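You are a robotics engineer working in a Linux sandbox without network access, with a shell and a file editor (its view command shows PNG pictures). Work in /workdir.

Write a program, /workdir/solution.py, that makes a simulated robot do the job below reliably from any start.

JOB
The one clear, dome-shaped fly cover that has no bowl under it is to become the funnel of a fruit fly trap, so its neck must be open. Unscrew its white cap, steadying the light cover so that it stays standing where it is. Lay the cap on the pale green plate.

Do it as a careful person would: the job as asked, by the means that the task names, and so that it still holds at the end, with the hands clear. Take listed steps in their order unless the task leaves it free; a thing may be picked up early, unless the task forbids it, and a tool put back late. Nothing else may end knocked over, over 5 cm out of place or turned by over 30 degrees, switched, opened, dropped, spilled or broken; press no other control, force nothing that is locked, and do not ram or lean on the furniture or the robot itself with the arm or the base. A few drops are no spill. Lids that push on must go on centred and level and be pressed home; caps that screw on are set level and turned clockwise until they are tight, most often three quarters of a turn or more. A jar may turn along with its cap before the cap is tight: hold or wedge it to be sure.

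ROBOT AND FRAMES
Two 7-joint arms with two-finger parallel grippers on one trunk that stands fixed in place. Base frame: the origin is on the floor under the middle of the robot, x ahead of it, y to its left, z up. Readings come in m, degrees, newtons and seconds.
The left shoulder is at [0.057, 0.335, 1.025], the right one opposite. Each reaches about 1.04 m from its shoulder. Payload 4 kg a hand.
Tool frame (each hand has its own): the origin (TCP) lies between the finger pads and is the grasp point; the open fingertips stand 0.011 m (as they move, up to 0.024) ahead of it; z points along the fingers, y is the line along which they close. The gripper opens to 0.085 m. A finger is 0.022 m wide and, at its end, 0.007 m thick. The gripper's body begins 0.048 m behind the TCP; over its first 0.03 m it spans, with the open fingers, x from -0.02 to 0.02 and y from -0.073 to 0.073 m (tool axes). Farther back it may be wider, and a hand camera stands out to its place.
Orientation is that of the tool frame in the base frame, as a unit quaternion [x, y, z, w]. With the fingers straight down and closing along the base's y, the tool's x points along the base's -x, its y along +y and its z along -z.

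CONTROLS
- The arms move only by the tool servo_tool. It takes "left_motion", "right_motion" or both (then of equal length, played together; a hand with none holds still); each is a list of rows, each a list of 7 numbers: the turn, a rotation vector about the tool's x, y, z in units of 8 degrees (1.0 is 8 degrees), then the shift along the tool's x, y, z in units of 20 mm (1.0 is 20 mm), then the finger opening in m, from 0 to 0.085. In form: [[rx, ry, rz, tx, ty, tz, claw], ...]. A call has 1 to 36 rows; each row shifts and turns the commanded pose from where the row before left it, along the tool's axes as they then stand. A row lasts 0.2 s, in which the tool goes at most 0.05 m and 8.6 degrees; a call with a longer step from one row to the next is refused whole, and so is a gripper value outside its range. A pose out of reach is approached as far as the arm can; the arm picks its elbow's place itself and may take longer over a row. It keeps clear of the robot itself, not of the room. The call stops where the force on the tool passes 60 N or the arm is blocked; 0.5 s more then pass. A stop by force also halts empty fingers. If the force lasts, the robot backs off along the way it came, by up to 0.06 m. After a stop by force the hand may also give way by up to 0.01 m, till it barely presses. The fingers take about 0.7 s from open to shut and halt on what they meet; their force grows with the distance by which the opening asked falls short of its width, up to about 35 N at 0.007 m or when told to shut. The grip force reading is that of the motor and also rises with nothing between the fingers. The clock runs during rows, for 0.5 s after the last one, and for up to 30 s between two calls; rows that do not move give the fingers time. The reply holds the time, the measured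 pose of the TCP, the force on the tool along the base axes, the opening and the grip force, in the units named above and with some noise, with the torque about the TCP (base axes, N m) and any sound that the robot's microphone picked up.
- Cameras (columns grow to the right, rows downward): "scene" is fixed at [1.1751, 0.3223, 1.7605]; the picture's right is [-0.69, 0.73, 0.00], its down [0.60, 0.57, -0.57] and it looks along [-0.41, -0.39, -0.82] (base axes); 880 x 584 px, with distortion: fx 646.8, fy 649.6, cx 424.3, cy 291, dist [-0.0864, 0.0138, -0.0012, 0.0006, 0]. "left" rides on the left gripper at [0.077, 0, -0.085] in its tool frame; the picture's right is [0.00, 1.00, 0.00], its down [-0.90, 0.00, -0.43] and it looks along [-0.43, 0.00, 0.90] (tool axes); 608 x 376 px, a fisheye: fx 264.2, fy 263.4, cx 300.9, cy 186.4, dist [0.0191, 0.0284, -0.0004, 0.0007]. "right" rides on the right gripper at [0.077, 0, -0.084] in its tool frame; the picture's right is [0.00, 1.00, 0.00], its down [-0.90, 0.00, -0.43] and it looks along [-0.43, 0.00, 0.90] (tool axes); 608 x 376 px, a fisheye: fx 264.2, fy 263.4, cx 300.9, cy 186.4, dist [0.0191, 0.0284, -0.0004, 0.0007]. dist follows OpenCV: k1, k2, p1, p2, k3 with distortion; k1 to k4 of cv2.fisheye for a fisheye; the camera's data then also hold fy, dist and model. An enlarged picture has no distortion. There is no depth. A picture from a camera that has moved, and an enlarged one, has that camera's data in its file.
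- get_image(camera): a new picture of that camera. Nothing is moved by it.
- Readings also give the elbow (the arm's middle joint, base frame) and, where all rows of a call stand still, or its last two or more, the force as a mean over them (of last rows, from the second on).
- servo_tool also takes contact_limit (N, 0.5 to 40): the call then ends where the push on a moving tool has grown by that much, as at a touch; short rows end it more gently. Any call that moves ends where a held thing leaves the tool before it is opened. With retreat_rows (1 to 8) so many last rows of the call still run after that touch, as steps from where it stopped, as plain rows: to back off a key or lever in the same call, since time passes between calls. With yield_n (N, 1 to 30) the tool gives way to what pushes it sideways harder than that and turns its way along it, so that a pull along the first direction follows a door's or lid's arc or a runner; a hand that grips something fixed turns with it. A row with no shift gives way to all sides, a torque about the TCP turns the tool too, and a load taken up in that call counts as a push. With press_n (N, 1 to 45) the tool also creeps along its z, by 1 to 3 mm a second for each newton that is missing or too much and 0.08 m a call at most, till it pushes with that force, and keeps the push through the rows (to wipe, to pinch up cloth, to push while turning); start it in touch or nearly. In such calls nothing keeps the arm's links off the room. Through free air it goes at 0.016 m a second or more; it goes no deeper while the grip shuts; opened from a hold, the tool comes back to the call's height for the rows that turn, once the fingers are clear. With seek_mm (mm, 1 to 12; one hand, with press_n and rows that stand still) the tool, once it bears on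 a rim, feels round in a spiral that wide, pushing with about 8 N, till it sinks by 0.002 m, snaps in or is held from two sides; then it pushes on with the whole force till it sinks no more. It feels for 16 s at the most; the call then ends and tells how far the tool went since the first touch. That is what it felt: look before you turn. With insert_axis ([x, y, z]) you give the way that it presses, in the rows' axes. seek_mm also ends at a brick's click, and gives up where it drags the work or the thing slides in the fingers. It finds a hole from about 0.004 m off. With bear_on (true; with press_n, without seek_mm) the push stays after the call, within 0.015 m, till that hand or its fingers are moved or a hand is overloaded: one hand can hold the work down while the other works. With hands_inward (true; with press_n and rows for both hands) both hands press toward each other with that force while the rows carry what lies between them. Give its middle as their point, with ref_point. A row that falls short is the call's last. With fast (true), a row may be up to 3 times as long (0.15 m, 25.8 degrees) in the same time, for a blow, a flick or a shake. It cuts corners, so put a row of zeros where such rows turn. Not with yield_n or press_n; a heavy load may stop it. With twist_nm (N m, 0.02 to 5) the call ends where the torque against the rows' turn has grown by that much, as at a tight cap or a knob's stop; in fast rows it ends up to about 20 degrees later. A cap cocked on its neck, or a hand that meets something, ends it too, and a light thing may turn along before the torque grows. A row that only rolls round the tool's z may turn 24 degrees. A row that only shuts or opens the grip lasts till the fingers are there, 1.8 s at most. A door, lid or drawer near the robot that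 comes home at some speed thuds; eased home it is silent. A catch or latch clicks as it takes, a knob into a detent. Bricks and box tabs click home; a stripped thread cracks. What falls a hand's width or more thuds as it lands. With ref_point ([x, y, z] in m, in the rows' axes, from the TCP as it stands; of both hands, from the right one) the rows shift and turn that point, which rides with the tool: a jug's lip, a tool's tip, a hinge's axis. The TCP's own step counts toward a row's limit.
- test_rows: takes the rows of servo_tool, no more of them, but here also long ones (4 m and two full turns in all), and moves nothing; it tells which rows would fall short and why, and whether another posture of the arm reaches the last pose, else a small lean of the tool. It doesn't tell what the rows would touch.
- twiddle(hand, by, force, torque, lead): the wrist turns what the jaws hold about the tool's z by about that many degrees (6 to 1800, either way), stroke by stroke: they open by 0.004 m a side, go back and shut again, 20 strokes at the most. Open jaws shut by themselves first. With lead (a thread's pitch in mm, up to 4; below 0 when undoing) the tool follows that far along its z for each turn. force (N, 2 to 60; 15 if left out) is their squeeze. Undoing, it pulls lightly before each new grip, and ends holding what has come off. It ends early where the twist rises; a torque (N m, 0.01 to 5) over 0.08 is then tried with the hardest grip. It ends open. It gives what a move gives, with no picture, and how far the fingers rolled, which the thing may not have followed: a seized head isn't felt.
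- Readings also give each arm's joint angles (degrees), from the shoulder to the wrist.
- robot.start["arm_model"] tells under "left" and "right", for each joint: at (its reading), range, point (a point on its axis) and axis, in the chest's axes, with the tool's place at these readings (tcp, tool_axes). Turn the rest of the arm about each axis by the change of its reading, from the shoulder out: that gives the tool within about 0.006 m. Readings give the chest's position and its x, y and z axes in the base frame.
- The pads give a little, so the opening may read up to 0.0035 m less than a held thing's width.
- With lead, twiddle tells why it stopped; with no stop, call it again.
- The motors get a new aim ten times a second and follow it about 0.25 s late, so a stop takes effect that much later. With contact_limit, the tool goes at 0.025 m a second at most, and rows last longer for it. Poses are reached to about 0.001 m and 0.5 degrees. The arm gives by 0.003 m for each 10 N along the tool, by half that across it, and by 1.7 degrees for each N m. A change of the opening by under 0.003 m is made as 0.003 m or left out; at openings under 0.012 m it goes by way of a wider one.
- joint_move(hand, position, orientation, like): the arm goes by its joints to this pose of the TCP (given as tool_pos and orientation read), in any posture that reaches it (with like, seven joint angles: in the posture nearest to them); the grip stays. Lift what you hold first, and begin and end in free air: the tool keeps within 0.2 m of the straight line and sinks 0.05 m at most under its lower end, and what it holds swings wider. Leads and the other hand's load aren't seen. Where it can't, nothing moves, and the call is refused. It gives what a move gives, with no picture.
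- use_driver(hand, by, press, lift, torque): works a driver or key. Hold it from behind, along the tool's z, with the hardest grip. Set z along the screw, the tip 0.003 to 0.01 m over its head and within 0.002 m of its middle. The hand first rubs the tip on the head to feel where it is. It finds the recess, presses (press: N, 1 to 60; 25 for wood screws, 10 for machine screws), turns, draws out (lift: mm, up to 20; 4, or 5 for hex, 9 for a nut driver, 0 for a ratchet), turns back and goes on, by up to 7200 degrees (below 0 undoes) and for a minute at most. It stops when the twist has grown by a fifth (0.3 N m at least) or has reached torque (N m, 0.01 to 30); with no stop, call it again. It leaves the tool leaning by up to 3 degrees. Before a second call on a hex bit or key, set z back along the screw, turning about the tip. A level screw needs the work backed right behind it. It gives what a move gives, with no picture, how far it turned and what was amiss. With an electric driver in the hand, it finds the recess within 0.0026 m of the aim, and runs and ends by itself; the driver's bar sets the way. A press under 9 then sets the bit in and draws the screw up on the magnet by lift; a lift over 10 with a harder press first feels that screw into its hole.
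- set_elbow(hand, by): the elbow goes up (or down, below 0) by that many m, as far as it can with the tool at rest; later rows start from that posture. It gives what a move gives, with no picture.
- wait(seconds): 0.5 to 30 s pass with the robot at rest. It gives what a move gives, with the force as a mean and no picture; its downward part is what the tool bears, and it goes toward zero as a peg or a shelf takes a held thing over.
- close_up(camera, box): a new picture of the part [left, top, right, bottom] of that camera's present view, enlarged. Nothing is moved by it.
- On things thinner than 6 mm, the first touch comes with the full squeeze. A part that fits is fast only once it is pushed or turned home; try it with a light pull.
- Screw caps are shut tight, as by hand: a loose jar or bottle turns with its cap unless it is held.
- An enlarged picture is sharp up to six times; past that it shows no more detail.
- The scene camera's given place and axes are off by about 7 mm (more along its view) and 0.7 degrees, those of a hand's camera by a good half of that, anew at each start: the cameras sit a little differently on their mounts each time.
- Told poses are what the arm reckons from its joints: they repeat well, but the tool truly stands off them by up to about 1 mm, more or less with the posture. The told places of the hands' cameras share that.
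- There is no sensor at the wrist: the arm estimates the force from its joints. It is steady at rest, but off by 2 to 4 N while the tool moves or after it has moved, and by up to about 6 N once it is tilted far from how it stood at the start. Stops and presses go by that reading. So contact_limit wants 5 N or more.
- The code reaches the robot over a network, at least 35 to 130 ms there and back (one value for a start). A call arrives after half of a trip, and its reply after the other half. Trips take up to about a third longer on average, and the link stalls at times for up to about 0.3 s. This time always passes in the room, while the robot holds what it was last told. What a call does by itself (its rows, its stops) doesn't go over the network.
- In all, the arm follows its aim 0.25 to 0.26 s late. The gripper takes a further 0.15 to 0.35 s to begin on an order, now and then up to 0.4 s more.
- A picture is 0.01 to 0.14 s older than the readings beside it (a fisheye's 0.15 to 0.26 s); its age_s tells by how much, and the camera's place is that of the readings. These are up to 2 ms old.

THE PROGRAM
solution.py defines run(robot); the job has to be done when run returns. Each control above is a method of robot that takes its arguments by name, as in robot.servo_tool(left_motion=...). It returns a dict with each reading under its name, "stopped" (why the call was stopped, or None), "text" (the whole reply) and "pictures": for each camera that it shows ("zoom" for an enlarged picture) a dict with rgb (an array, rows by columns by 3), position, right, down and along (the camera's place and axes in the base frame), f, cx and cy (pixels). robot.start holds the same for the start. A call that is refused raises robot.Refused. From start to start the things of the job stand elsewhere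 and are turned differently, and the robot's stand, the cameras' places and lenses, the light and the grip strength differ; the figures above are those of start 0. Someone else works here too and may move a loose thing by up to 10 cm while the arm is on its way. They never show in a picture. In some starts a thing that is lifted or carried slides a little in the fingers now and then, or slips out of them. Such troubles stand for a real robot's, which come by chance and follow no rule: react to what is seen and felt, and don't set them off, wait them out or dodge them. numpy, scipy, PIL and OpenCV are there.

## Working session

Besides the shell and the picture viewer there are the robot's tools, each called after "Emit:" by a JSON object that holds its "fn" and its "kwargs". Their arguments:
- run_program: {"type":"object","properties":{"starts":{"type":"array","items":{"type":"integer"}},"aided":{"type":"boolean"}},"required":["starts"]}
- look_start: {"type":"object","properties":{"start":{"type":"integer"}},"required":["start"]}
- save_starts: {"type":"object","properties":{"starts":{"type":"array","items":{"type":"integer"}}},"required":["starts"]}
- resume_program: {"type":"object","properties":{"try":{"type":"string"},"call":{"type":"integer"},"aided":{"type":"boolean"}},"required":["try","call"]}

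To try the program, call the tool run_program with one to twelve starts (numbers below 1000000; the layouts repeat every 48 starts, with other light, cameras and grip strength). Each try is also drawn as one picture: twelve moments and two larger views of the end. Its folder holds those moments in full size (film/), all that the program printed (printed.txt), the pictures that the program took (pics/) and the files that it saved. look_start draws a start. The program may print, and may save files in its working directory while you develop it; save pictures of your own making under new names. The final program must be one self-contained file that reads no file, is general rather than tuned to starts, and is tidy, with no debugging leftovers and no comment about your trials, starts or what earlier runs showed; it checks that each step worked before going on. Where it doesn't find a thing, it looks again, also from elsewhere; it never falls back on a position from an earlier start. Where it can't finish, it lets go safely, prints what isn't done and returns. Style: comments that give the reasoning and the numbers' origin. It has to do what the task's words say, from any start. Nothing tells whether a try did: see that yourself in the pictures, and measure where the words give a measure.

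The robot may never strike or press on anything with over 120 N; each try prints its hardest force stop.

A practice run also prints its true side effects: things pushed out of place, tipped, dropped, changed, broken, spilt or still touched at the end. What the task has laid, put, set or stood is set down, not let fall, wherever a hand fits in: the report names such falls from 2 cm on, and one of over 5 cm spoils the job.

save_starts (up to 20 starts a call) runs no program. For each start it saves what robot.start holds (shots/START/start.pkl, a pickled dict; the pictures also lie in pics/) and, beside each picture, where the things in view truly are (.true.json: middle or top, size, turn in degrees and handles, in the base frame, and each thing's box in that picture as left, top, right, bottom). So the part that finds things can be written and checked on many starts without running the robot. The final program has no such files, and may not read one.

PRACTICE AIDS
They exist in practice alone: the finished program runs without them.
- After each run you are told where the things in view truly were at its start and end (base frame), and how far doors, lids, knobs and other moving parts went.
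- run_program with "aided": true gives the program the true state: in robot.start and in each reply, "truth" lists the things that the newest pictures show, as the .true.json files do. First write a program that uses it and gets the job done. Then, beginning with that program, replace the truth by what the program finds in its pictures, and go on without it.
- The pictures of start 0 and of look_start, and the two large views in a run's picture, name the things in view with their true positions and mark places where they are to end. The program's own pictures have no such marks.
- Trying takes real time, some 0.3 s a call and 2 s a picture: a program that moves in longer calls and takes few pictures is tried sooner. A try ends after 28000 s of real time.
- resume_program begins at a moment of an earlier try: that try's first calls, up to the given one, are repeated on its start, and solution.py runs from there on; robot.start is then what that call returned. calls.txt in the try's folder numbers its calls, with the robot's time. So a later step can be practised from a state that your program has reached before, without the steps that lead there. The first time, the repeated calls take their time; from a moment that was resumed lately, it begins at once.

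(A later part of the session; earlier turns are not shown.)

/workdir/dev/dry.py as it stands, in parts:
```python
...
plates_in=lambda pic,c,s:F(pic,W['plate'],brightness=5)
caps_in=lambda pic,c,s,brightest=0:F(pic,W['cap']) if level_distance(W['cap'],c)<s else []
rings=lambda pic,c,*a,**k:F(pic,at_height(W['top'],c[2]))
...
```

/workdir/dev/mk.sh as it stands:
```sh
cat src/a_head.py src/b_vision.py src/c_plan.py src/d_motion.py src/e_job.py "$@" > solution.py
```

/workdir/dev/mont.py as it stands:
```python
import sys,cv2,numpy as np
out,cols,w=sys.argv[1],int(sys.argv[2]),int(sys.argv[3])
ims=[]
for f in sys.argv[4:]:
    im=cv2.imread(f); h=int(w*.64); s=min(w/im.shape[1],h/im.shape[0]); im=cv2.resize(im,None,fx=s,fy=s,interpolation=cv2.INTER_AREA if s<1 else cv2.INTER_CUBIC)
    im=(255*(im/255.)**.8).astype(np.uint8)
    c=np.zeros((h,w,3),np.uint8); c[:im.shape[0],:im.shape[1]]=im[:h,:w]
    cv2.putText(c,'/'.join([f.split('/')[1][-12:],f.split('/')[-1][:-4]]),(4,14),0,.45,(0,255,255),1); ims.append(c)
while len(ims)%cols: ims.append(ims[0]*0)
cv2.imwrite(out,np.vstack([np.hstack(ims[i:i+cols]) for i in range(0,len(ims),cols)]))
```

```bash
cd /workdir && sed -i 's/caps_in=lambda pic,c,s,brightest=0/caps_in=lambda pic,c,s,least=0,brightest=0/' dev/dry.py; grep "## cap_on_plate" runs/028_start1102/trace.txt | cut -c1-150; python dev/mont.py /tmp/m.png 3 520 $(ls runs/028_start1102/pics/*_zoom.png | tail -3)
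```

```text
## cap_on_plate  top [0.7702 0.1188 0.9004] yaw 321.0 plate [ 1.1833 -0.2621  0.7504] turned 338 
## cap_on_plate [ 1.1114 -0.2683  0.7714] top [0.7701 0.119  0.9004] yaw 321.0 plate [ 1.1832 -0.262   0.7504] turned 338 
## cap_on_plate [ 1.0995 -0.2697  0.7714] top [0.7701 0.119  0.9004] yaw 321.0 plate [ 1.176  -0.2635  0.7504] turned 338 
## cap_on_plate [ 1.1354 -0.2673  0.7714] top [0.7702 0.1189 0.9004] yaw 321.0 plate [ 1.183  -0.2625  0.7504] turned 338 
```

View /tmp/m.png

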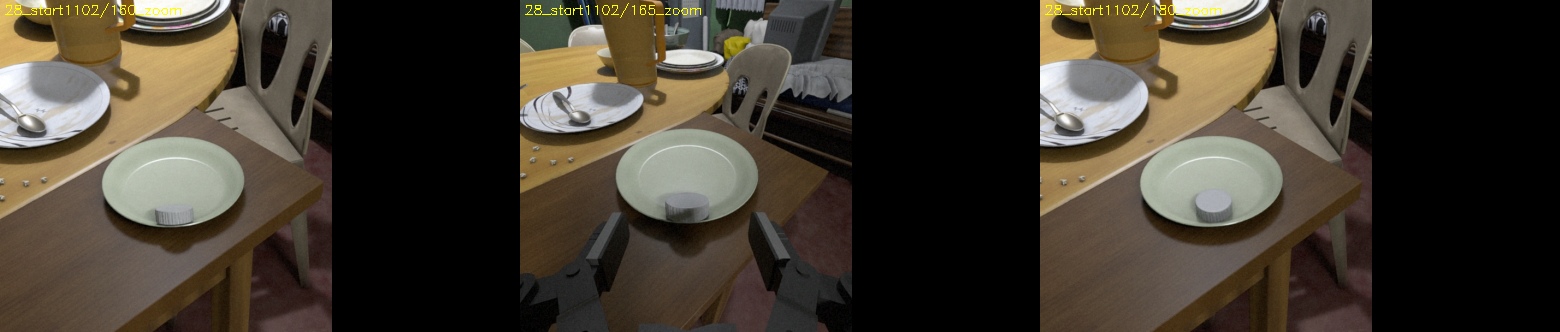

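```bash
cd /workdir && sh dev/mk.sh && awk 'length>100' solution.py | wc -l; grep -c "trace\|pickle" solution.py; md5sum solution.py
```

```text
0
0
33f969d05088909ded8c7dfbae08b42c  solution.py
```

Emit:
{"fn": "run_program", "kwargs": {"starts": [1114,1115,1116,1117,1118,1119,1120,1121,1122,1123,1124,1125]}}

```text
start 1114: the program ran to its end; ended at 194 s after 110 calls; force stops 0; side effects: none; picture: runs/029_start1114/film.png
truly, at the start (base frame, m): dip bowl cover middle [0.699, -0.032, 0.823], turned 139.0 degrees; green side plate middle [1.078, -0.299, 0.761], turned -73.0 degrees; dip bowl cover cap middle [0.699, -0.032, 0.892], turned 139.0 degrees
truly, at the end (base frame, m): dip bowl cover middle [0.701, -0.031, 0.823], turned 141.0 degrees; green side plate middle [1.078, -0.299, 0.761], turned -73.0 degrees
Done: the cover stands with its neck open, and its cap lies on the plate.

start 1115: the program ran to its end; ended at 242 s after 134 calls; force stops 0; side effects: none; picture: runs/029_start1115/film.png
truly, at the start (base frame, m): dip bowl cover middle [0.715, 0.154, 0.823], turned -58.0 degrees; green side plate middle [0.897, -0.158, 0.761], turned -61.0 degrees; dip bowl cover cap middle [0.715, 0.154, 0.892], turned -58.0 degrees
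truly, at the end (base frame, m): dip bowl cover middle [0.715, 0.154, 0.823], turned -57.0 degrees; green side plate middle [0.897, -0.158, 0.761], turned -61.0 degrees
Done: the cover stands with its neck open, and its cap lies on the plate.

start 1116: the program ran to its end; ended at 189 s after 110 calls; force stops 0; side effects: none; picture: runs/029_start1116/film.png
truly, at the start (base frame, m): dip bowl cover middle [0.822, 0.075, 0.823], turned 88.0 degrees; green side plate middle [1.011, -0.129, 0.761], turned -66.0 degrees
truly, at the end (base frame, m): dip bowl cover middle [0.822, 0.075, 0.823], turned 88.0 degrees; green side plate middle [1.011, -0.129, 0.761], turned -66.0 degrees
Done: the cover stands with its neck open, and its cap lies on the plate.

start 1117: the program ran to its end; ended at 223 s after 130 calls; force stops 0; side effects: none; picture: runs/029_start1117/film.png
truly, at the start (base frame, m): dip bowl cover middle [0.745, 0.001, 0.823], turned -71.0 degrees; green side plate middle [1.053, -0.252, 0.761], turned 171.0 degrees; dip bowl cover cap middle [0.745, 0.001, 0.892], turned -71.0 degrees
truly, at the end (base frame, m): dip bowl cover middle [0.745, 0.001, 0.823], turned -71.0 degrees; green side plate middle [1.053, -0.252, 0.761], turned 171.0 degrees
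Done: the cover stands with its neck open, and its cap lies on the plate.

start 1118: the program ran to its end; ended at 302 s after 158 calls; force stops 0; side effects: none; picture: runs/029_start1118/film.png
truly, at the start (base frame, m): dip bowl cover middle [0.96, -0.116, 0.823], turned 16.0 degrees; green side plate middle [1.158, -0.336, 0.761], turned -143.0 degrees
truly, at the end (base frame, m): dip bowl cover middle [0.96, -0.116, 0.823], turned 37.0 degrees; green side plate middle [1.158, -0.336, 0.761], turned -143.0 degrees
Done: the cover stands with its neck open, and its cap lies on the plate.

start 1119: the program ran to its end; ended at 218 s after 130 calls; force stops 0; side effects: none; picture: runs/029_start1119/film.png
truly, at the start (base frame, m): dip bowl cover middle [0.872, 0.012, 0.823], turned -141.0 degrees; green side plate middle [1.075, -0.214, 0.761], turned -126.0 degrees; dish rag middle [0.816, 0.412, 0.753], its own corners [[0.671, 0.417, 0.754], [0.905, 0.3, 0.754], [0.957, 0.404, 0.755], [0.728, 0.522, 0.753]], 99% lying open
truly, at the end (base frame, m): dip bowl cover middle [0.872, 0.011, 0.823], turned -142.0 degrees; green side plate middle [1.075, -0.213, 0.761], turned -127.0 degrees
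Done: the cover stands with its neck open, and its cap lies on the plate.

start 1120: the program ran to its end; ended at 244 s after 130 calls; force stops 0; side effects: none; picture: runs/029_start1120/film.png
truly, at the start (base frame, m): dip bowl cover middle [0.928, -0.033, 0.823], turned -139.0 degrees; green side plate middle [1.101, -0.289, 0.761], turned 60.0 degrees
truly, at the end (base frame, m): dip bowl cover middle [0.928, -0.033, 0.823], turned -139.0 degrees; green side plate middle [1.101, -0.289, 0.761], turned 60.0 degrees
Done: the cover stands with its neck open, and its cap lies on the plate.

start 1121: the program ran to its end; ended at 252 s after 130 calls; force stops 0; side effects: none; picture: runs/029_start1121/film.png
truly, at the start (base frame, m): dip bowl cover middle [0.96, -0.012, 0.823], turned -91.0 degrees; green side plate middle [1.053, -0.293, 0.761], turned 84.0 degrees
truly, at the end (base frame, m): dip bowl cover middle [0.962, -0.013, 0.823], turned -93.0 degrees; green side plate middle [1.053, -0.293, 0.761], turned 84.0 degrees
Done: the cover stands with its neck open, and its cap lies on the plate.

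start 1122: the program ran to its end; ended at 197 s after 114 calls; force stops 0; side effects: none; picture: runs/029_start1122/film.png
truly, at the start (base frame, m): dip bowl cover middle [0.758, 0.204, 0.823], turned 78.0 degrees; green side plate middle [1.035, -0.164, 0.761], turned 59.0 degrees; dip bowl cover cap middle [0.758, 0.204, 0.892], turned 78.0 degrees
truly, at the end (base frame, m): dip bowl cover middle [0.758, 0.204, 0.823], turned 78.0 degrees; green side plate middle [1.035, -0.164, 0.761], turned 59.0 degrees
Done: the cover stands with its neck open, and its cap lies on the plate.

start 1123: the program ran to its end; ended at 228 s after 132 calls; force stops 0; side effects: none; picture: runs/029_start1123/film.png
truly, at the start (base frame, m): dip bowl cover middle [0.799, 0.065, 0.823], turned -65.0 degrees; green side plate middle [1.015, -0.24, 0.761], turned 24.0 degrees; dip bowl cover cap middle [0.799, 0.065, 0.892], turned -65.0 degrees
truly, at the end (base frame, m): dip bowl cover middle [0.797, 0.065, 0.823], turned -63.0 degrees; green side plate middle [1.015, -0.24, 0.761], turned 24.0 degrees
Done: the cover stands with its neck open, and its cap lies on the plate.

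start 1124: the program ran to its end; ended at 189 s after 110 calls; force stops 0; side effects: none; picture: runs/029_start1124/film.png
truly, at the start (base frame, m): dip bowl cover middle [0.798, -0.007, 0.823], turned 83.0 degrees; green side plate middle [0.95, -0.227, 0.761], turned -154.0 degrees; dip bowl cover cap middle [0.798, -0.007, 0.892], turned 83.0 degrees; dish rag middle [0.781, 0.377, 0.753], its own corners [[0.636, 0.382, 0.754], [0.87, 0.265, 0.754], [0.922, 0.369, 0.755], [0.693, 0.487, 0.753]], 99% lying open
truly, at the end (base frame, m): dip bowl cover middle [0.799, -0.007, 0.823], turned 84.0 degrees; green side plate middle [0.95, -0.227, 0.761], turned -154.0 degrees
Done: the cover stands with its neck open, and its cap lies on the plate.

start 1125: the program ran to its end; ended at 192 s after 110 calls; force stops 0; side effects: none; picture: runs/029_start1125/film.png
truly, at the start (base frame, m): dip bowl cover middle [0.839, -0.045, 0.823], turned 166.0 degrees; green side plate middle [1.048, -0.311, 0.761], turned -178.0 degrees
truly, at the end (base frame, m): dip bowl cover middle [0.839, -0.044, 0.823], turned 167.0 degrees; green side plate middle [1.048, -0.311, 0.761], turned -178.0 degrees
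Done: the cover stands with its neck open, and its cap lies on the plate.
```

```bash
cd /workdir && cat > dev/ends.py <<'E'
# per try: the last plate close-up beside the end view of the scene (the film's lower left)
import sys,glob,cv2,numpy as np
ims=[]
for d in sorted(glob.glob(f'/workdir/runs/{sys.argv[1]}_*')):
    z=cv2.resize(cv2.imread(sorted(glob.glob(d+'/pics/*_zoom.png'))[-1]),(250,250),interpolation=cv2.INTER_AREA)
    f=cv2.imread(d+'/film.png')[700:,18:460]; f=cv2.resize(f,(368,250),interpolation=cv2.INTER_AREA)
    c=(255*(np.hstack([z,f])/255.)**.75).astype(np.uint8); cv2.putText(c,d[-4:],(4,16),0,.6,(0,255,255),2); ims.append(c)
while len(ims)%3: ims.append(ims[0]*0)
cv2.imwrite('/tmp/m.png',np.vstack([np.hstack(ims[i:i+3]) for i in range(0,len(ims),3)]))
E
python dev/ends.py 029
```

```text
(no output)
```

View /tmp/m.png

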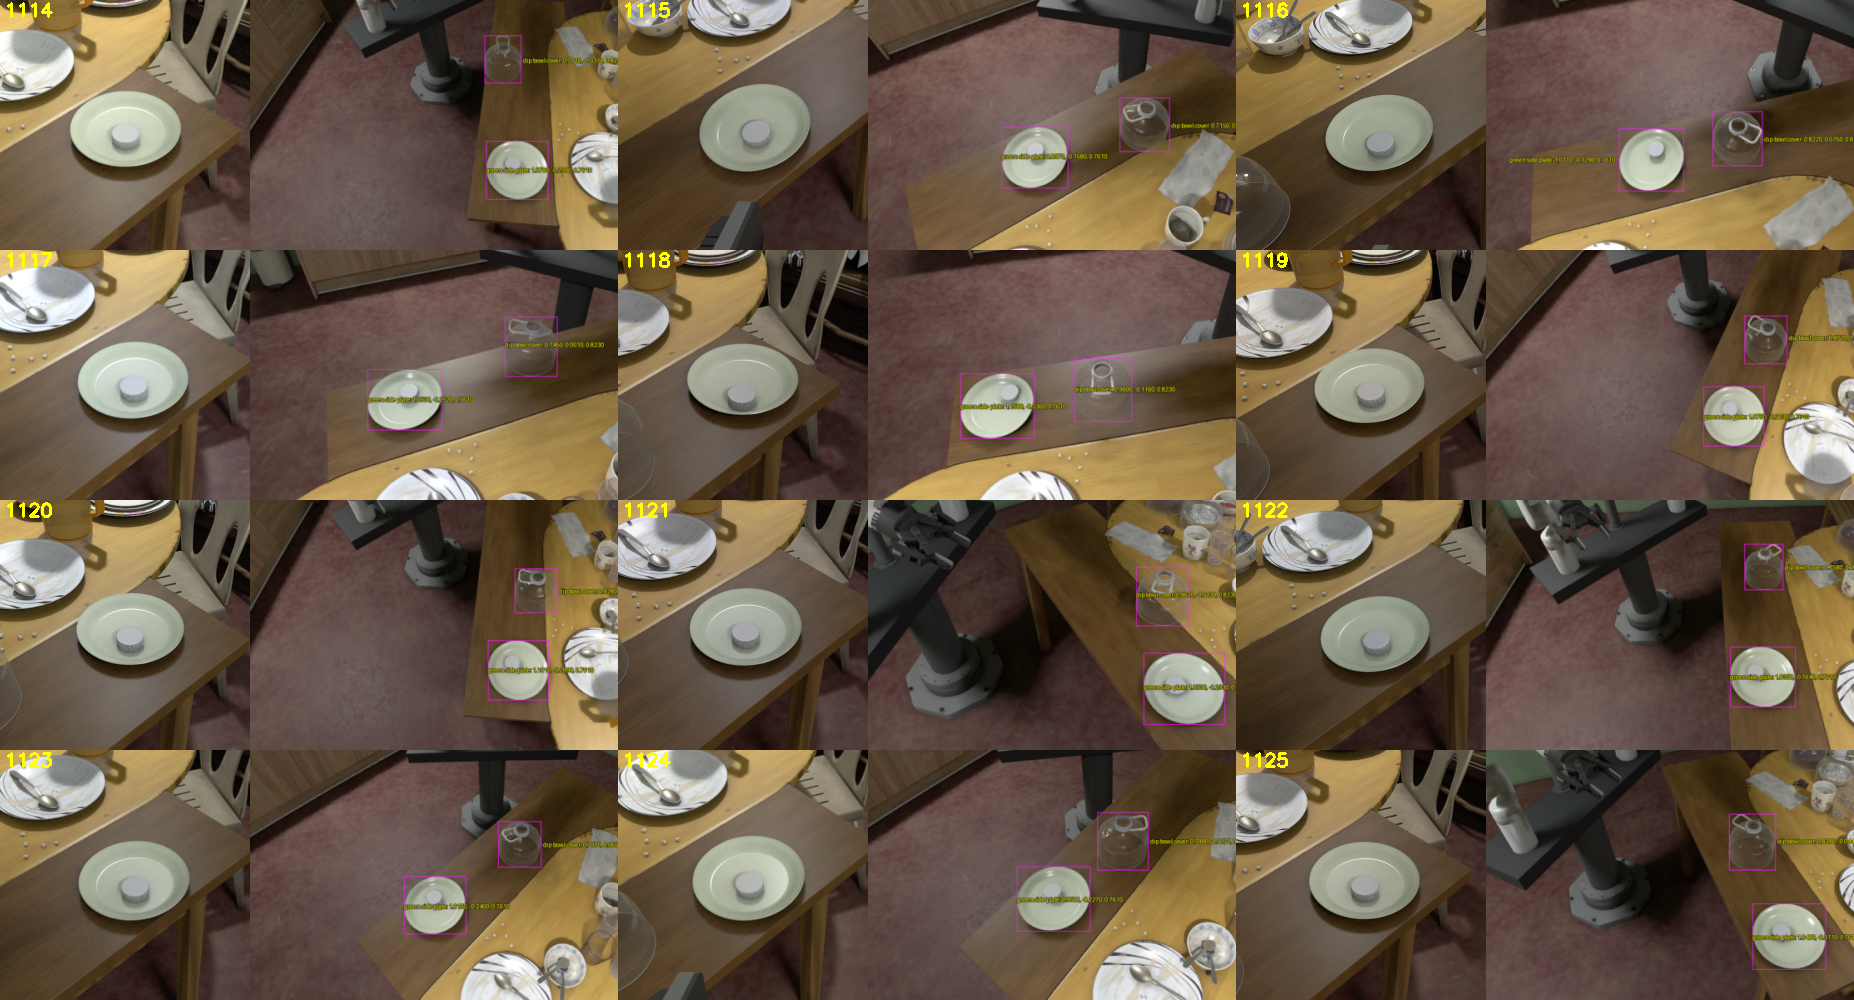

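Emit:
{"fn": "run_program", "kwargs": {"starts": [1126,1127,1128,1129,1130,1131,1132,1133,1134,1135,1136,1137]}}

```text
start 1126: the program ran to its end; ended at 188 s after 110 calls; force stops 0; side effects: none; picture: runs/030_start1126/film.png
truly, at the start (base frame, m): dip bowl cover middle [0.828, -0.121, 0.823], turned -175.0 degrees; green side plate middle [1.032, -0.305, 0.761], turned -172.0 degrees
truly, at the end (base frame, m): dip bowl cover middle [0.828, -0.12, 0.823], turned -175.0 degrees; green side plate middle [1.032, -0.305, 0.761], turned -172.0 degrees
Done: the cover stands with its neck open, and its cap lies on the plate.

start 1127: the program ran to its end; ended at 200 s after 116 calls; force stops 0; side effects: none; picture: runs/030_start1127/film.png
truly, at the start (base frame, m): dip bowl cover middle [0.711, 0.149, 0.823], turned 7.0 degrees; green side plate middle [1.107, -0.211, 0.761], turned 20.0 degrees; dip bowl cover cap middle [0.711, 0.149, 0.892], turned 7.0 degrees
truly, at the end (base frame, m): dip bowl cover middle [0.713, 0.147, 0.823], turned 9.0 degrees; green side plate middle [1.107, -0.211, 0.761], turned 20.0 degrees
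Done: the cover stands with its neck open, and its cap lies on the plate.

start 1128: the program ran to its end; ended at 268 s after 149 calls; force stops 0; side effects: none; picture: runs/030_start1128/film.png
truly, at the start (base frame, m): dip bowl cover middle [0.732, 0.075, 0.823], turned -73.0 degrees; green side plate middle [1.143, -0.302, 0.761], turned 72.0 degrees; dip bowl cover cap middle [0.732, 0.075, 0.892], turned -73.0 degrees
truly, at the end (base frame, m): dip bowl cover middle [0.73, 0.074, 0.823], turned -71.0 degrees; green side plate middle [1.143, -0.302, 0.761], turned 72.0 degrees
Trouble: the cap has slipped out of the fingers.
Done: the cover stands with its neck open, and its cap lies on the plate.

start 1129: the program ran to its end; ended at 235 s after 132 calls; force stops 0; side effects: none; picture: runs/030_start1129/film.png
truly, at the start (base frame, m): dip bowl cover middle [0.765, 0.051, 0.823], turned -72.0 degrees; green side plate middle [1.031, -0.24, 0.761], turned 117.0 degrees; dip bowl cover cap middle [0.765, 0.051, 0.892], turned -72.0 degrees
truly, at the end (base frame, m): dip bowl cover middle [0.764, 0.05, 0.823], turned -71.0 degrees; green side plate middle [1.031, -0.24, 0.761], turned 117.0 degrees
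Done: the cover stands with its neck open, and its cap lies on the plate.

start 1130: the program ran to its end; ended at 199 s after 110 calls; force stops 0; side effects: none; picture: runs/030_start1130/film.png
truly, at the start (base frame, m): dip bowl cover middle [0.936, -0.094, 0.823], turned 62.0 degrees; green side plate middle [1.115, -0.365, 0.761], turned 127.0 degrees
truly, at the end (base frame, m): dip bowl cover middle [0.936, -0.094, 0.823], turned 63.0 degrees; green side plate middle [1.115, -0.365, 0.761], turned 127.0 degrees
Done: the cover stands with its neck open, and its cap lies on the plate.

start 1131: the program ran to its end; ended at 192 s after 110 calls; force stops 0; side effects: none; picture: runs/030_start1131/film.png
truly, at the start (base frame, m): dip bowl cover middle [0.687, 0.034, 0.823], turned 96.0 degrees; green side plate middle [0.921, -0.167, 0.761], turned 25.0 degrees; dip bowl cover cap middle [0.687, 0.034, 0.892], turned 96.0 degrees
truly, at the end (base frame, m): dip bowl cover middle [0.688, 0.034, 0.823], turned 97.0 degrees; green side plate middle [0.921, -0.167, 0.761], turned 25.0 degrees
Done: the cover stands with its neck open, and its cap lies on the plate.

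start 1132: the program ran to its end; ended at 183 s after 110 calls; force stops 0; side effects: none; picture: runs/030_start1132/film.png
truly, at the start (base frame, m): dip bowl cover middle [0.744, 0.095, 0.823], turned 100.0 degrees; green side plate middle [1.037, -0.157, 0.761], turned -48.0 degrees; dip bowl cover cap middle [0.744, 0.095, 0.892], turned 100.0 degrees
truly, at the end (base frame, m): dip bowl cover middle [0.744, 0.095, 0.823], turned 100.0 degrees; green side plate middle [1.037, -0.157, 0.761], turned -48.0 degrees
Done: the cover stands with its neck open, and its cap lies on the plate.

start 1133: the program ran to its end; ended at 237 s after 132 calls; force stops 0; side effects: none; picture: runs/030_start1133/film.png
truly, at the start (base frame, m): dip bowl cover middle [0.684, 0.127, 0.823], turned -21.0 degrees; green side plate middle [1.059, -0.177, 0.761], turned 147.0 degrees; dip bowl cover cap middle [0.684, 0.127, 0.892], turned -21.0 degrees
truly, at the end (base frame, m): dip bowl cover middle [0.684, 0.126, 0.823], turned -21.0 degrees; green side plate middle [1.059, -0.177, 0.761], turned 147.0 degrees
Done: the cover stands with its neck open, and its cap lies on the plate.

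start 1134: the program ran to its end; ended at 255 s after 132 calls; force stops 0; side effects: none; picture: runs/030_start1134/film.png
truly, at the start (base frame, m): dip bowl cover middle [0.976, 0.113, 0.823], turned -61.0 degrees; green side plate middle [1.028, -0.157, 0.761], turned 39.0 degrees
truly, at the end (base frame, m): dip bowl cover middle [0.975, 0.112, 0.823], turned -60.0 degrees; green side plate middle [1.028, -0.157, 0.761], turned 39.0 degrees
Done: the cover stands with its neck open, and its cap lies on the plate.

start 1135: the program ran to its end; ended at 186 s after 110 calls; force stops 0; side effects: none; picture: runs/030_start1135/film.png
truly, at the start (base frame, m): dip bowl cover middle [0.798, 0.007, 0.823], turned 6.0 degrees; green side plate middle [1.075, -0.289, 0.761], turned 177.0 degrees
truly, at the end (base frame, m): dip bowl cover middle [0.798, 0.005, 0.823], turned 8.0 degrees; green side plate middle [1.075, -0.289, 0.761], turned 177.0 degrees
Done: the cover stands with its neck open, and its cap lies on the plate.

start 1136: the program ran to its end; ended at 219 s after 130 calls; force stops 0; side effects: none; picture: runs/030_start1136/film.png
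truly, at the start (base frame, m): dip bowl cover middle [0.793, -0.021, 0.823], turned -29.0 degrees; green side plate middle [0.979, -0.258, 0.761], turned 88.0 degrees
truly, at the end (base frame, m): dip bowl cover middle [0.792, -0.021, 0.823], turned -29.0 degrees; green side plate middle [0.979, -0.258, 0.761], turned 88.0 degrees
Done: the cover stands with its neck open, and its cap lies on the plate.

start 1137: the program ran to its end; ended at 228 s after 130 calls; force stops 0; side effects: none; picture: runs/030_start1137/film.png
truly, at the start (base frame, m): dip bowl cover middle [0.813, 0.005, 0.823], turned -47.0 degrees; green side plate middle [1.048, -0.171, 0.761], turned 133.0 degrees
truly, at the end (base frame, m): dip bowl cover middle [0.813, 0.005, 0.823], turned -47.0 degrees; green side plate middle [1.048, -0.171, 0.761], turned 133.0 degrees
Done: the cover stands with its neck open, and its cap lies on the plate.
```

Emit:
{"fn": "run_program", "kwargs": {"starts": [1138,1139,1140,1141,1142,1143,1144,1145,1146,1147,1148,1149]}}

```text
start 1138: the program ran to its end; ended at 239 s after 132 calls; force stops 0; side effects: none; picture: runs/031_start1138/film.png
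truly, at the start (base frame, m): dip bowl cover middle [0.788, 0.072, 0.823], turned -74.0 degrees; green side plate middle [0.962, -0.229, 0.761], turned 155.0 degrees; dip bowl cover cap middle [0.788, 0.072, 0.892], turned -74.0 degrees
truly, at the end (base frame, m): dip bowl cover middle [0.786, 0.071, 0.823], turned -72.0 degrees; green side plate middle [0.962, -0.229, 0.761], turned 155.0 degrees
Done: the cover stands with its neck open, and its cap lies on the plate.

start 1139: the program ran to its end; ended at 261 s after 134 calls; force stops 0; side effects: none; picture: runs/031_start1139/film.png
truly, at the start (base frame, m): dip bowl cover middle [0.953, 0.054, 0.823], turned -130.0 degrees; green side plate middle [1.095, -0.271, 0.761], turned -146.0 degrees
truly, at the end (base frame, m): dip bowl cover middle [0.952, 0.054, 0.823], turned -128.0 degrees; green side plate middle [1.095, -0.271, 0.761], turned -146.0 degrees
Done: the cover stands with its neck open, and its cap lies on the plate.

start 1140: the program ran to its end; ended at 229 s after 129 calls; force stops 0; side effects: none; picture: runs/031_start1140/film.png
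truly, at the start (base frame, m): dip bowl cover middle [0.747, 0.145, 0.823], turned 85.0 degrees; green side plate middle [1.05, -0.167, 0.761], turned -44.0 degrees; dip bowl cover cap middle [0.747, 0.145, 0.892], turned 85.0 degrees
truly, at the end (base frame, m): dip bowl cover middle [0.746, 0.145, 0.823], turned 85.0 degrees; green side plate middle [1.05, -0.167, 0.761], turned -44.0 degrees
Trouble: the cap has slipped out of the fingers.
Done: the cover stands with its neck open, and its cap lies on the plate.

start 1141: the program ran to its end; ended at 324 s after 171 calls; force stops 0; side effects: none; picture: runs/031_start1141/film.png
truly, at the start (base frame, m): dip bowl cover middle [0.875, 0.092, 0.823], turned 4.0 degrees; green side plate middle [1.168, -0.216, 0.761], turned -124.0 degrees; dip bowl cover cap middle [0.875, 0.092, 0.892], turned 4.0 degrees
truly, at the end (base frame, m): dip bowl cover middle [0.876, 0.089, 0.823], turned 19.0 degrees; green side plate middle [1.168, -0.216, 0.761], turned -124.0 degrees
Trouble: the cap has slipped out of the fingers.
Done: the cover stands with its neck open, and its cap lies on the plate.

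start 1142: the program ran to its end; ended at 280 s after 151 calls; force stops 0; side effects: none; picture: runs/031_start1142/film.png
truly, at the start (base frame, m): dip bowl cover middle [0.658, 0.1, 0.823], turned -41.0 degrees; green side plate middle [1.023, -0.258, 0.761], turned -143.0 degrees; dip bowl cover cap middle [0.658, 0.1, 0.892], turned -41.0 degrees
truly, at the end (base frame, m): dip bowl cover middle [0.657, 0.1, 0.823], turned -40.0 degrees; green side plate middle [1.023, -0.258, 0.761], turned -143.0 degrees
Trouble: the cap has slipped out of the fingers.
Done: the cover stands with its neck open, and its cap lies on the plate.

start 1143: the program ran to its end; ended at 262 s after 149 calls; force stops 0; side effects: none; picture: runs/031_start1143/film.png
truly, at the start (base frame, m): dip bowl cover middle [0.803, 0.083, 0.823], turned -142.0 degrees; green side plate middle [1.111, -0.271, 0.761], turned 148.0 degrees
truly, at the end (base frame, m): dip bowl cover middle [0.802, 0.083, 0.823], turned -141.0 degrees; green side plate middle [1.111, -0.271, 0.761], turned 148.0 degrees
Trouble: the cap has slipped out of the fingers.
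Done: the cover stands with its neck open, and its cap lies on the plate.

start 1144: the program ran to its end; ended at 232 s after 132 calls; force stops 0; side effects: none; picture: runs/031_start1144/film.png
truly, at the start (base frame, m): dip bowl cover middle [0.76, 0.066, 0.823], turned -32.0 degrees; green side plate middle [1.02, -0.288, 0.761], turned 97.0 degrees; dip bowl cover cap middle [0.76, 0.066, 0.892], turned -32.0 degrees
truly, at the end (base frame, m): dip bowl cover middle [0.759, 0.064, 0.823], turned -30.0 degrees; green side plate middle [1.02, -0.288, 0.761], turned 97.0 degrees
Done: the cover stands with its neck open, and its cap lies on the plate.

start 1145: the program ran to its end; ended at 186 s after 110 calls; force stops 0; side effects: none; picture: runs/031_start1145/film.png
truly, at the start (base frame, m): dip bowl cover middle [0.822, -0.059, 0.823], turned 26.0 degrees; green side plate middle [1.085, -0.277, 0.761], turned 43.0 degrees
truly, at the end (base frame, m): dip bowl cover middle [0.821, -0.059, 0.823], turned 26.0 degrees; green side plate middle [1.085, -0.277, 0.761], turned 43.0 degrees
Done: the cover stands with its neck open, and its cap lies on the plate.

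start 1146: the program ran to its end; ended at 228 s after 132 calls; force stops 0; side effects: none; picture: runs/031_start1146/film.png
truly, at the start (base frame, m): dip bowl cover middle [0.733, 0.098, 0.823], turned -129.0 degrees; green side plate middle [1.144, -0.352, 0.761], turned 130.0 degrees; dip bowl cover cap middle [0.733, 0.098, 0.892], turned -129.0 degrees
truly, at the end (base frame, m): dip bowl cover middle [0.733, 0.1, 0.823], turned -128.0 degrees; green side plate middle [1.144, -0.352, 0.761], turned 130.0 degrees
Done: the cover stands with its neck open, and its cap lies on the plate.

start 1147: the program ran to its end; ended at 276 s after 150 calls; force stops 0; side effects: none; picture: runs/031_start1147/film.png
truly, at the start (base frame, m): dip bowl cover middle [0.784, 0.11, 0.823], turned -128.0 degrees; green side plate middle [1.163, -0.275, 0.761], turned -140.0 degrees; dip bowl cover cap middle [0.784, 0.11, 0.892], turned -128.0 degrees
truly, at the end (base frame, m): dip bowl cover middle [0.784, 0.11, 0.823], turned -127.0 degrees; green side plate middle [1.163, -0.275, 0.761], turned -140.0 degrees
Done: the cover stands with its neck open, and its cap lies on the plate.

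start 1148: the program ran to its end; ended at 198 s after 110 calls; force stops 0; side effects: none; picture: runs/031_start1148/film.png
truly, at the start (base frame, m): dip bowl cover middle [0.804, 0.08, 0.823], turned 11.0 degrees; green side plate middle [1.134, -0.244, 0.761], turned -44.0 degrees
truly, at the end (base frame, m): dip bowl cover middle [0.804, 0.08, 0.823], turned 11.0 degrees; green side plate middle [1.134, -0.244, 0.761], turned -44.0 degrees
Done: the cover stands with its neck open, and its cap lies on the plate.

start 1149: the program ran to its end; ended at 192 s after 112 calls; force stops 0; side effects: none; picture: runs/031_start1149/film.png
truly, at the start (base frame, m): dip bowl cover middle [0.775, 0.068, 0.823], turned 23.0 degrees; green side plate middle [0.978, -0.15, 0.761], turned -167.0 degrees; dip bowl cover cap middle [0.775, 0.068, 0.892], turned 23.0 degrees
truly, at the end (base frame, m): dip bowl cover middle [0.776, 0.066, 0.823], turned 25.0 degrees; green side plate middle [0.978, -0.15, 0.761], turned -167.0 degrees
Done: the cover stands with its neck open, and its cap lies on the plate.
```

```bash
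cd /workdir && python dev/ends.py 030 && cp /tmp/m.png /tmp/m30.png && python dev/ends.py 031 && cp /tmp/m.png /tmp/m31.png; for n in 030_start1128 031_start1140 031_start1141 031_start1142 031_start1143; do echo $n; cat runs/$n/printed.txt; done
```

```text
030_start1128
Trouble: the cap has slipped out of the fingers.
Done: the cover stands with its neck open, and its cap lies on the plate.
031_start1140
Trouble: the cap has slipped out of the fingers.
Done: the cover stands with its neck open, and its cap lies on the plate.
031_start1141
Trouble: the cap has slipped out of the fingers.
Done: the cover stands with its neck open, and its cap lies on the plate.
031_start1142
Trouble: the cap has slipped out of the fingers.
Done: the cover stands with its neck open, and its cap lies on the plate.
031_start1143
Trouble: the cap has slipped out of the fingers.
Done: the cover stands with its neck open, and its cap lies on the plate.
```

View /tmp/m30.png

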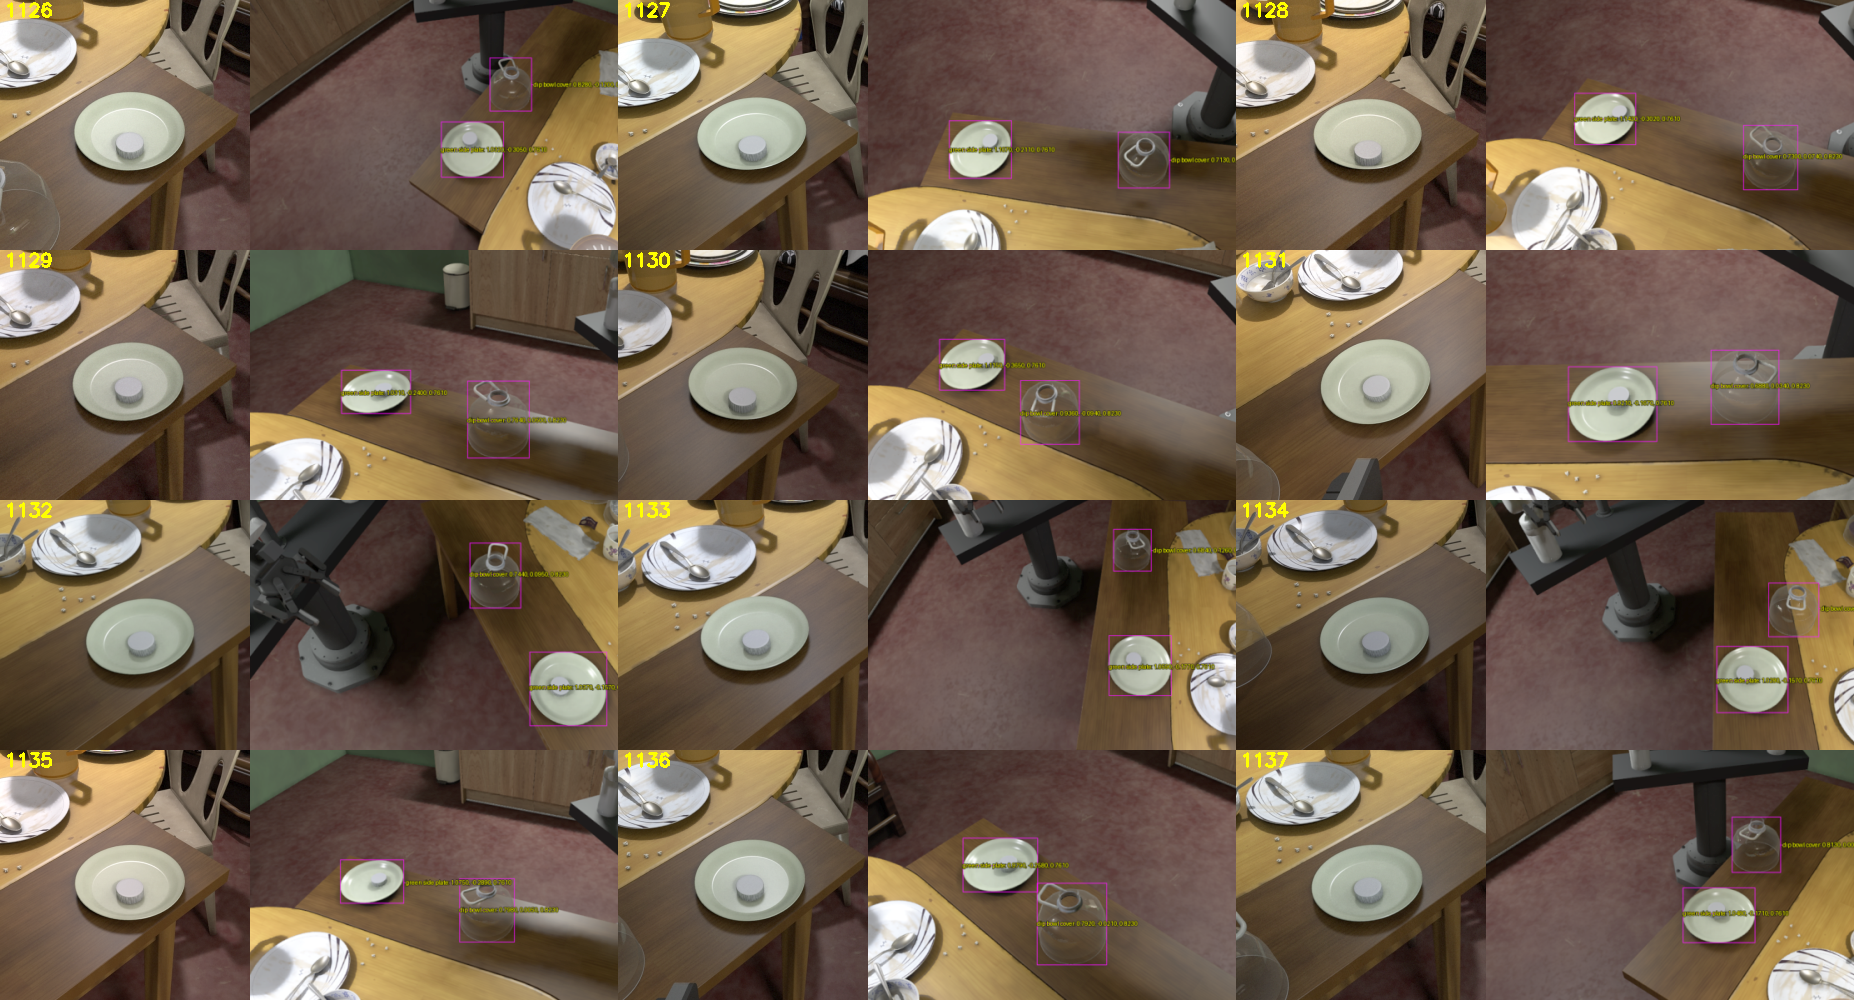

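View /tmp/m31.png

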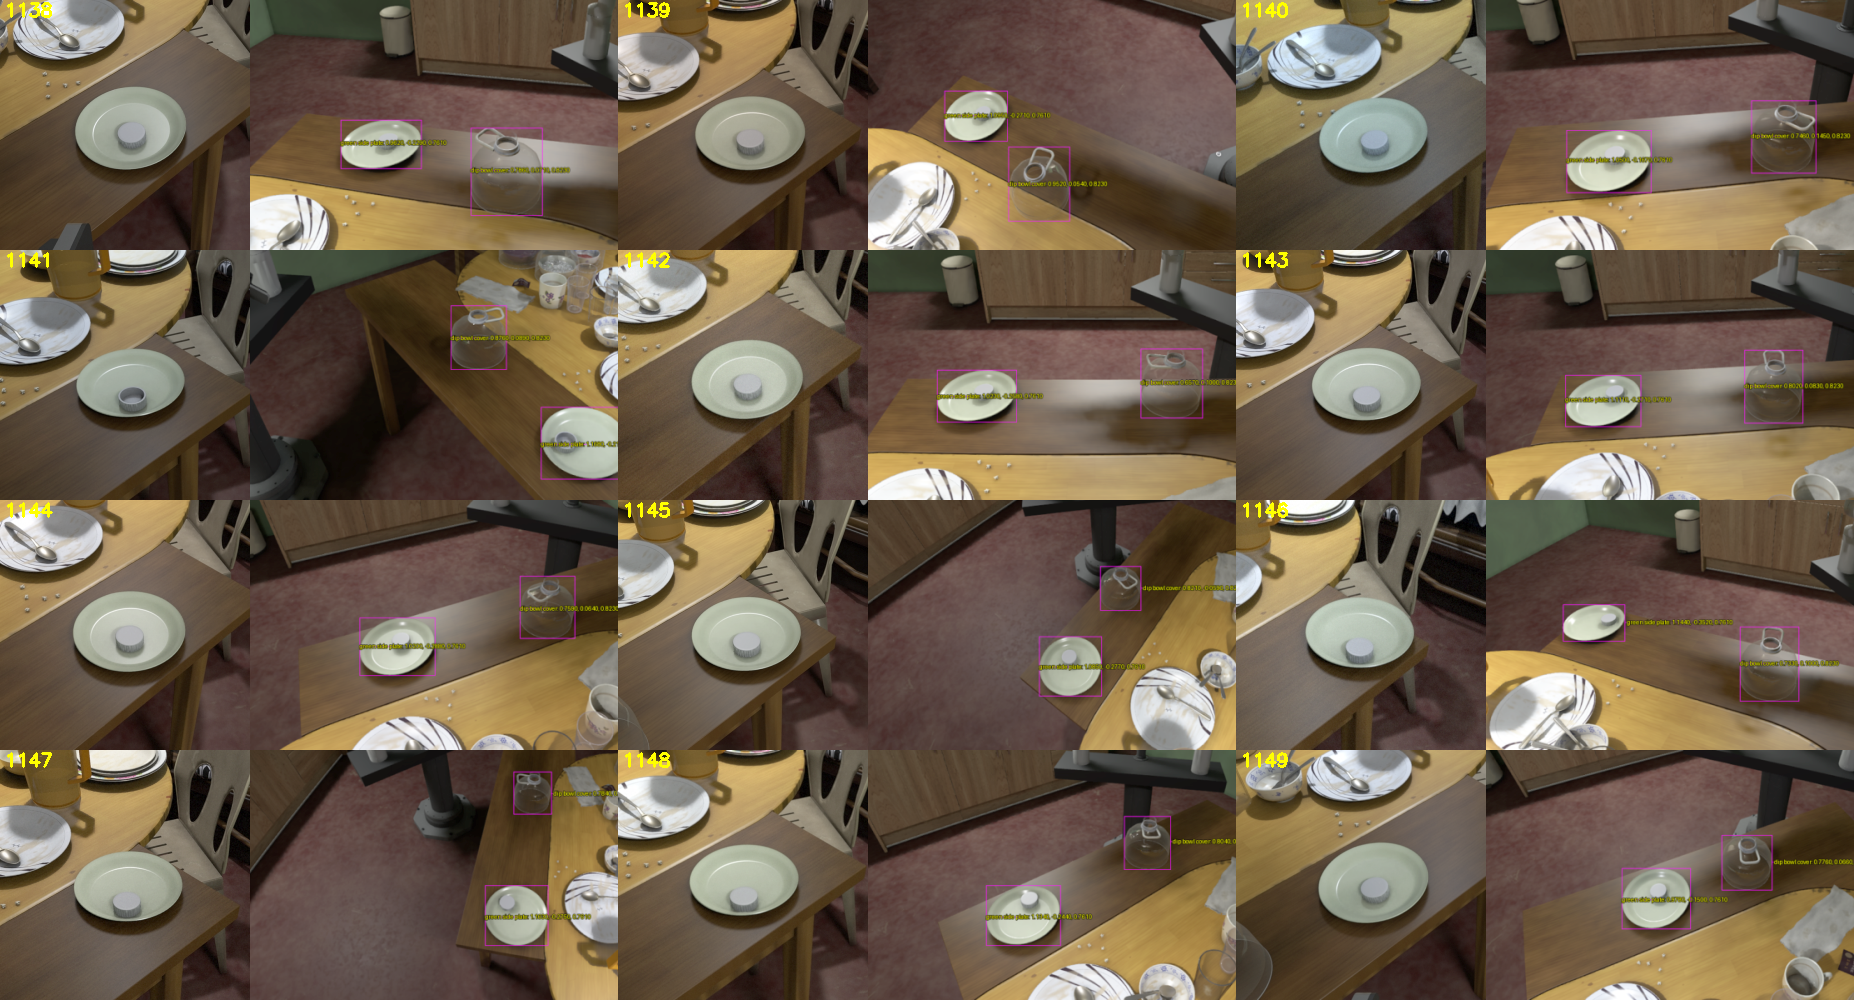

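```bash
cd /workdir && python - <<'E'
import glob,cv2,numpy as np
rows=[]
for n in ('030_start1128','031_start1140','031_start1141','031_start1142','031_start1143'):
    fs=sorted(glob.glob(f'runs/{n}/pics/*_scene.png'))[-4:]
    ims=[]
    for f in fs:
        im=cv2.resize(cv2.imread(f),(440,292),interpolation=cv2.INTER_AREA); im=(255*(im/255.)**.75).astype(np.uint8)
        cv2.putText(im,n[-4:]+'/'+f.split('/')[-1][:3],(4,16),0,.55,(0,255,255),2); ims.append(im)
    rows.append(np.hstack(ims))
cv2.imwrite('/tmp/m.png',np.vstack(rows))
E
```

```text
(no output)
```

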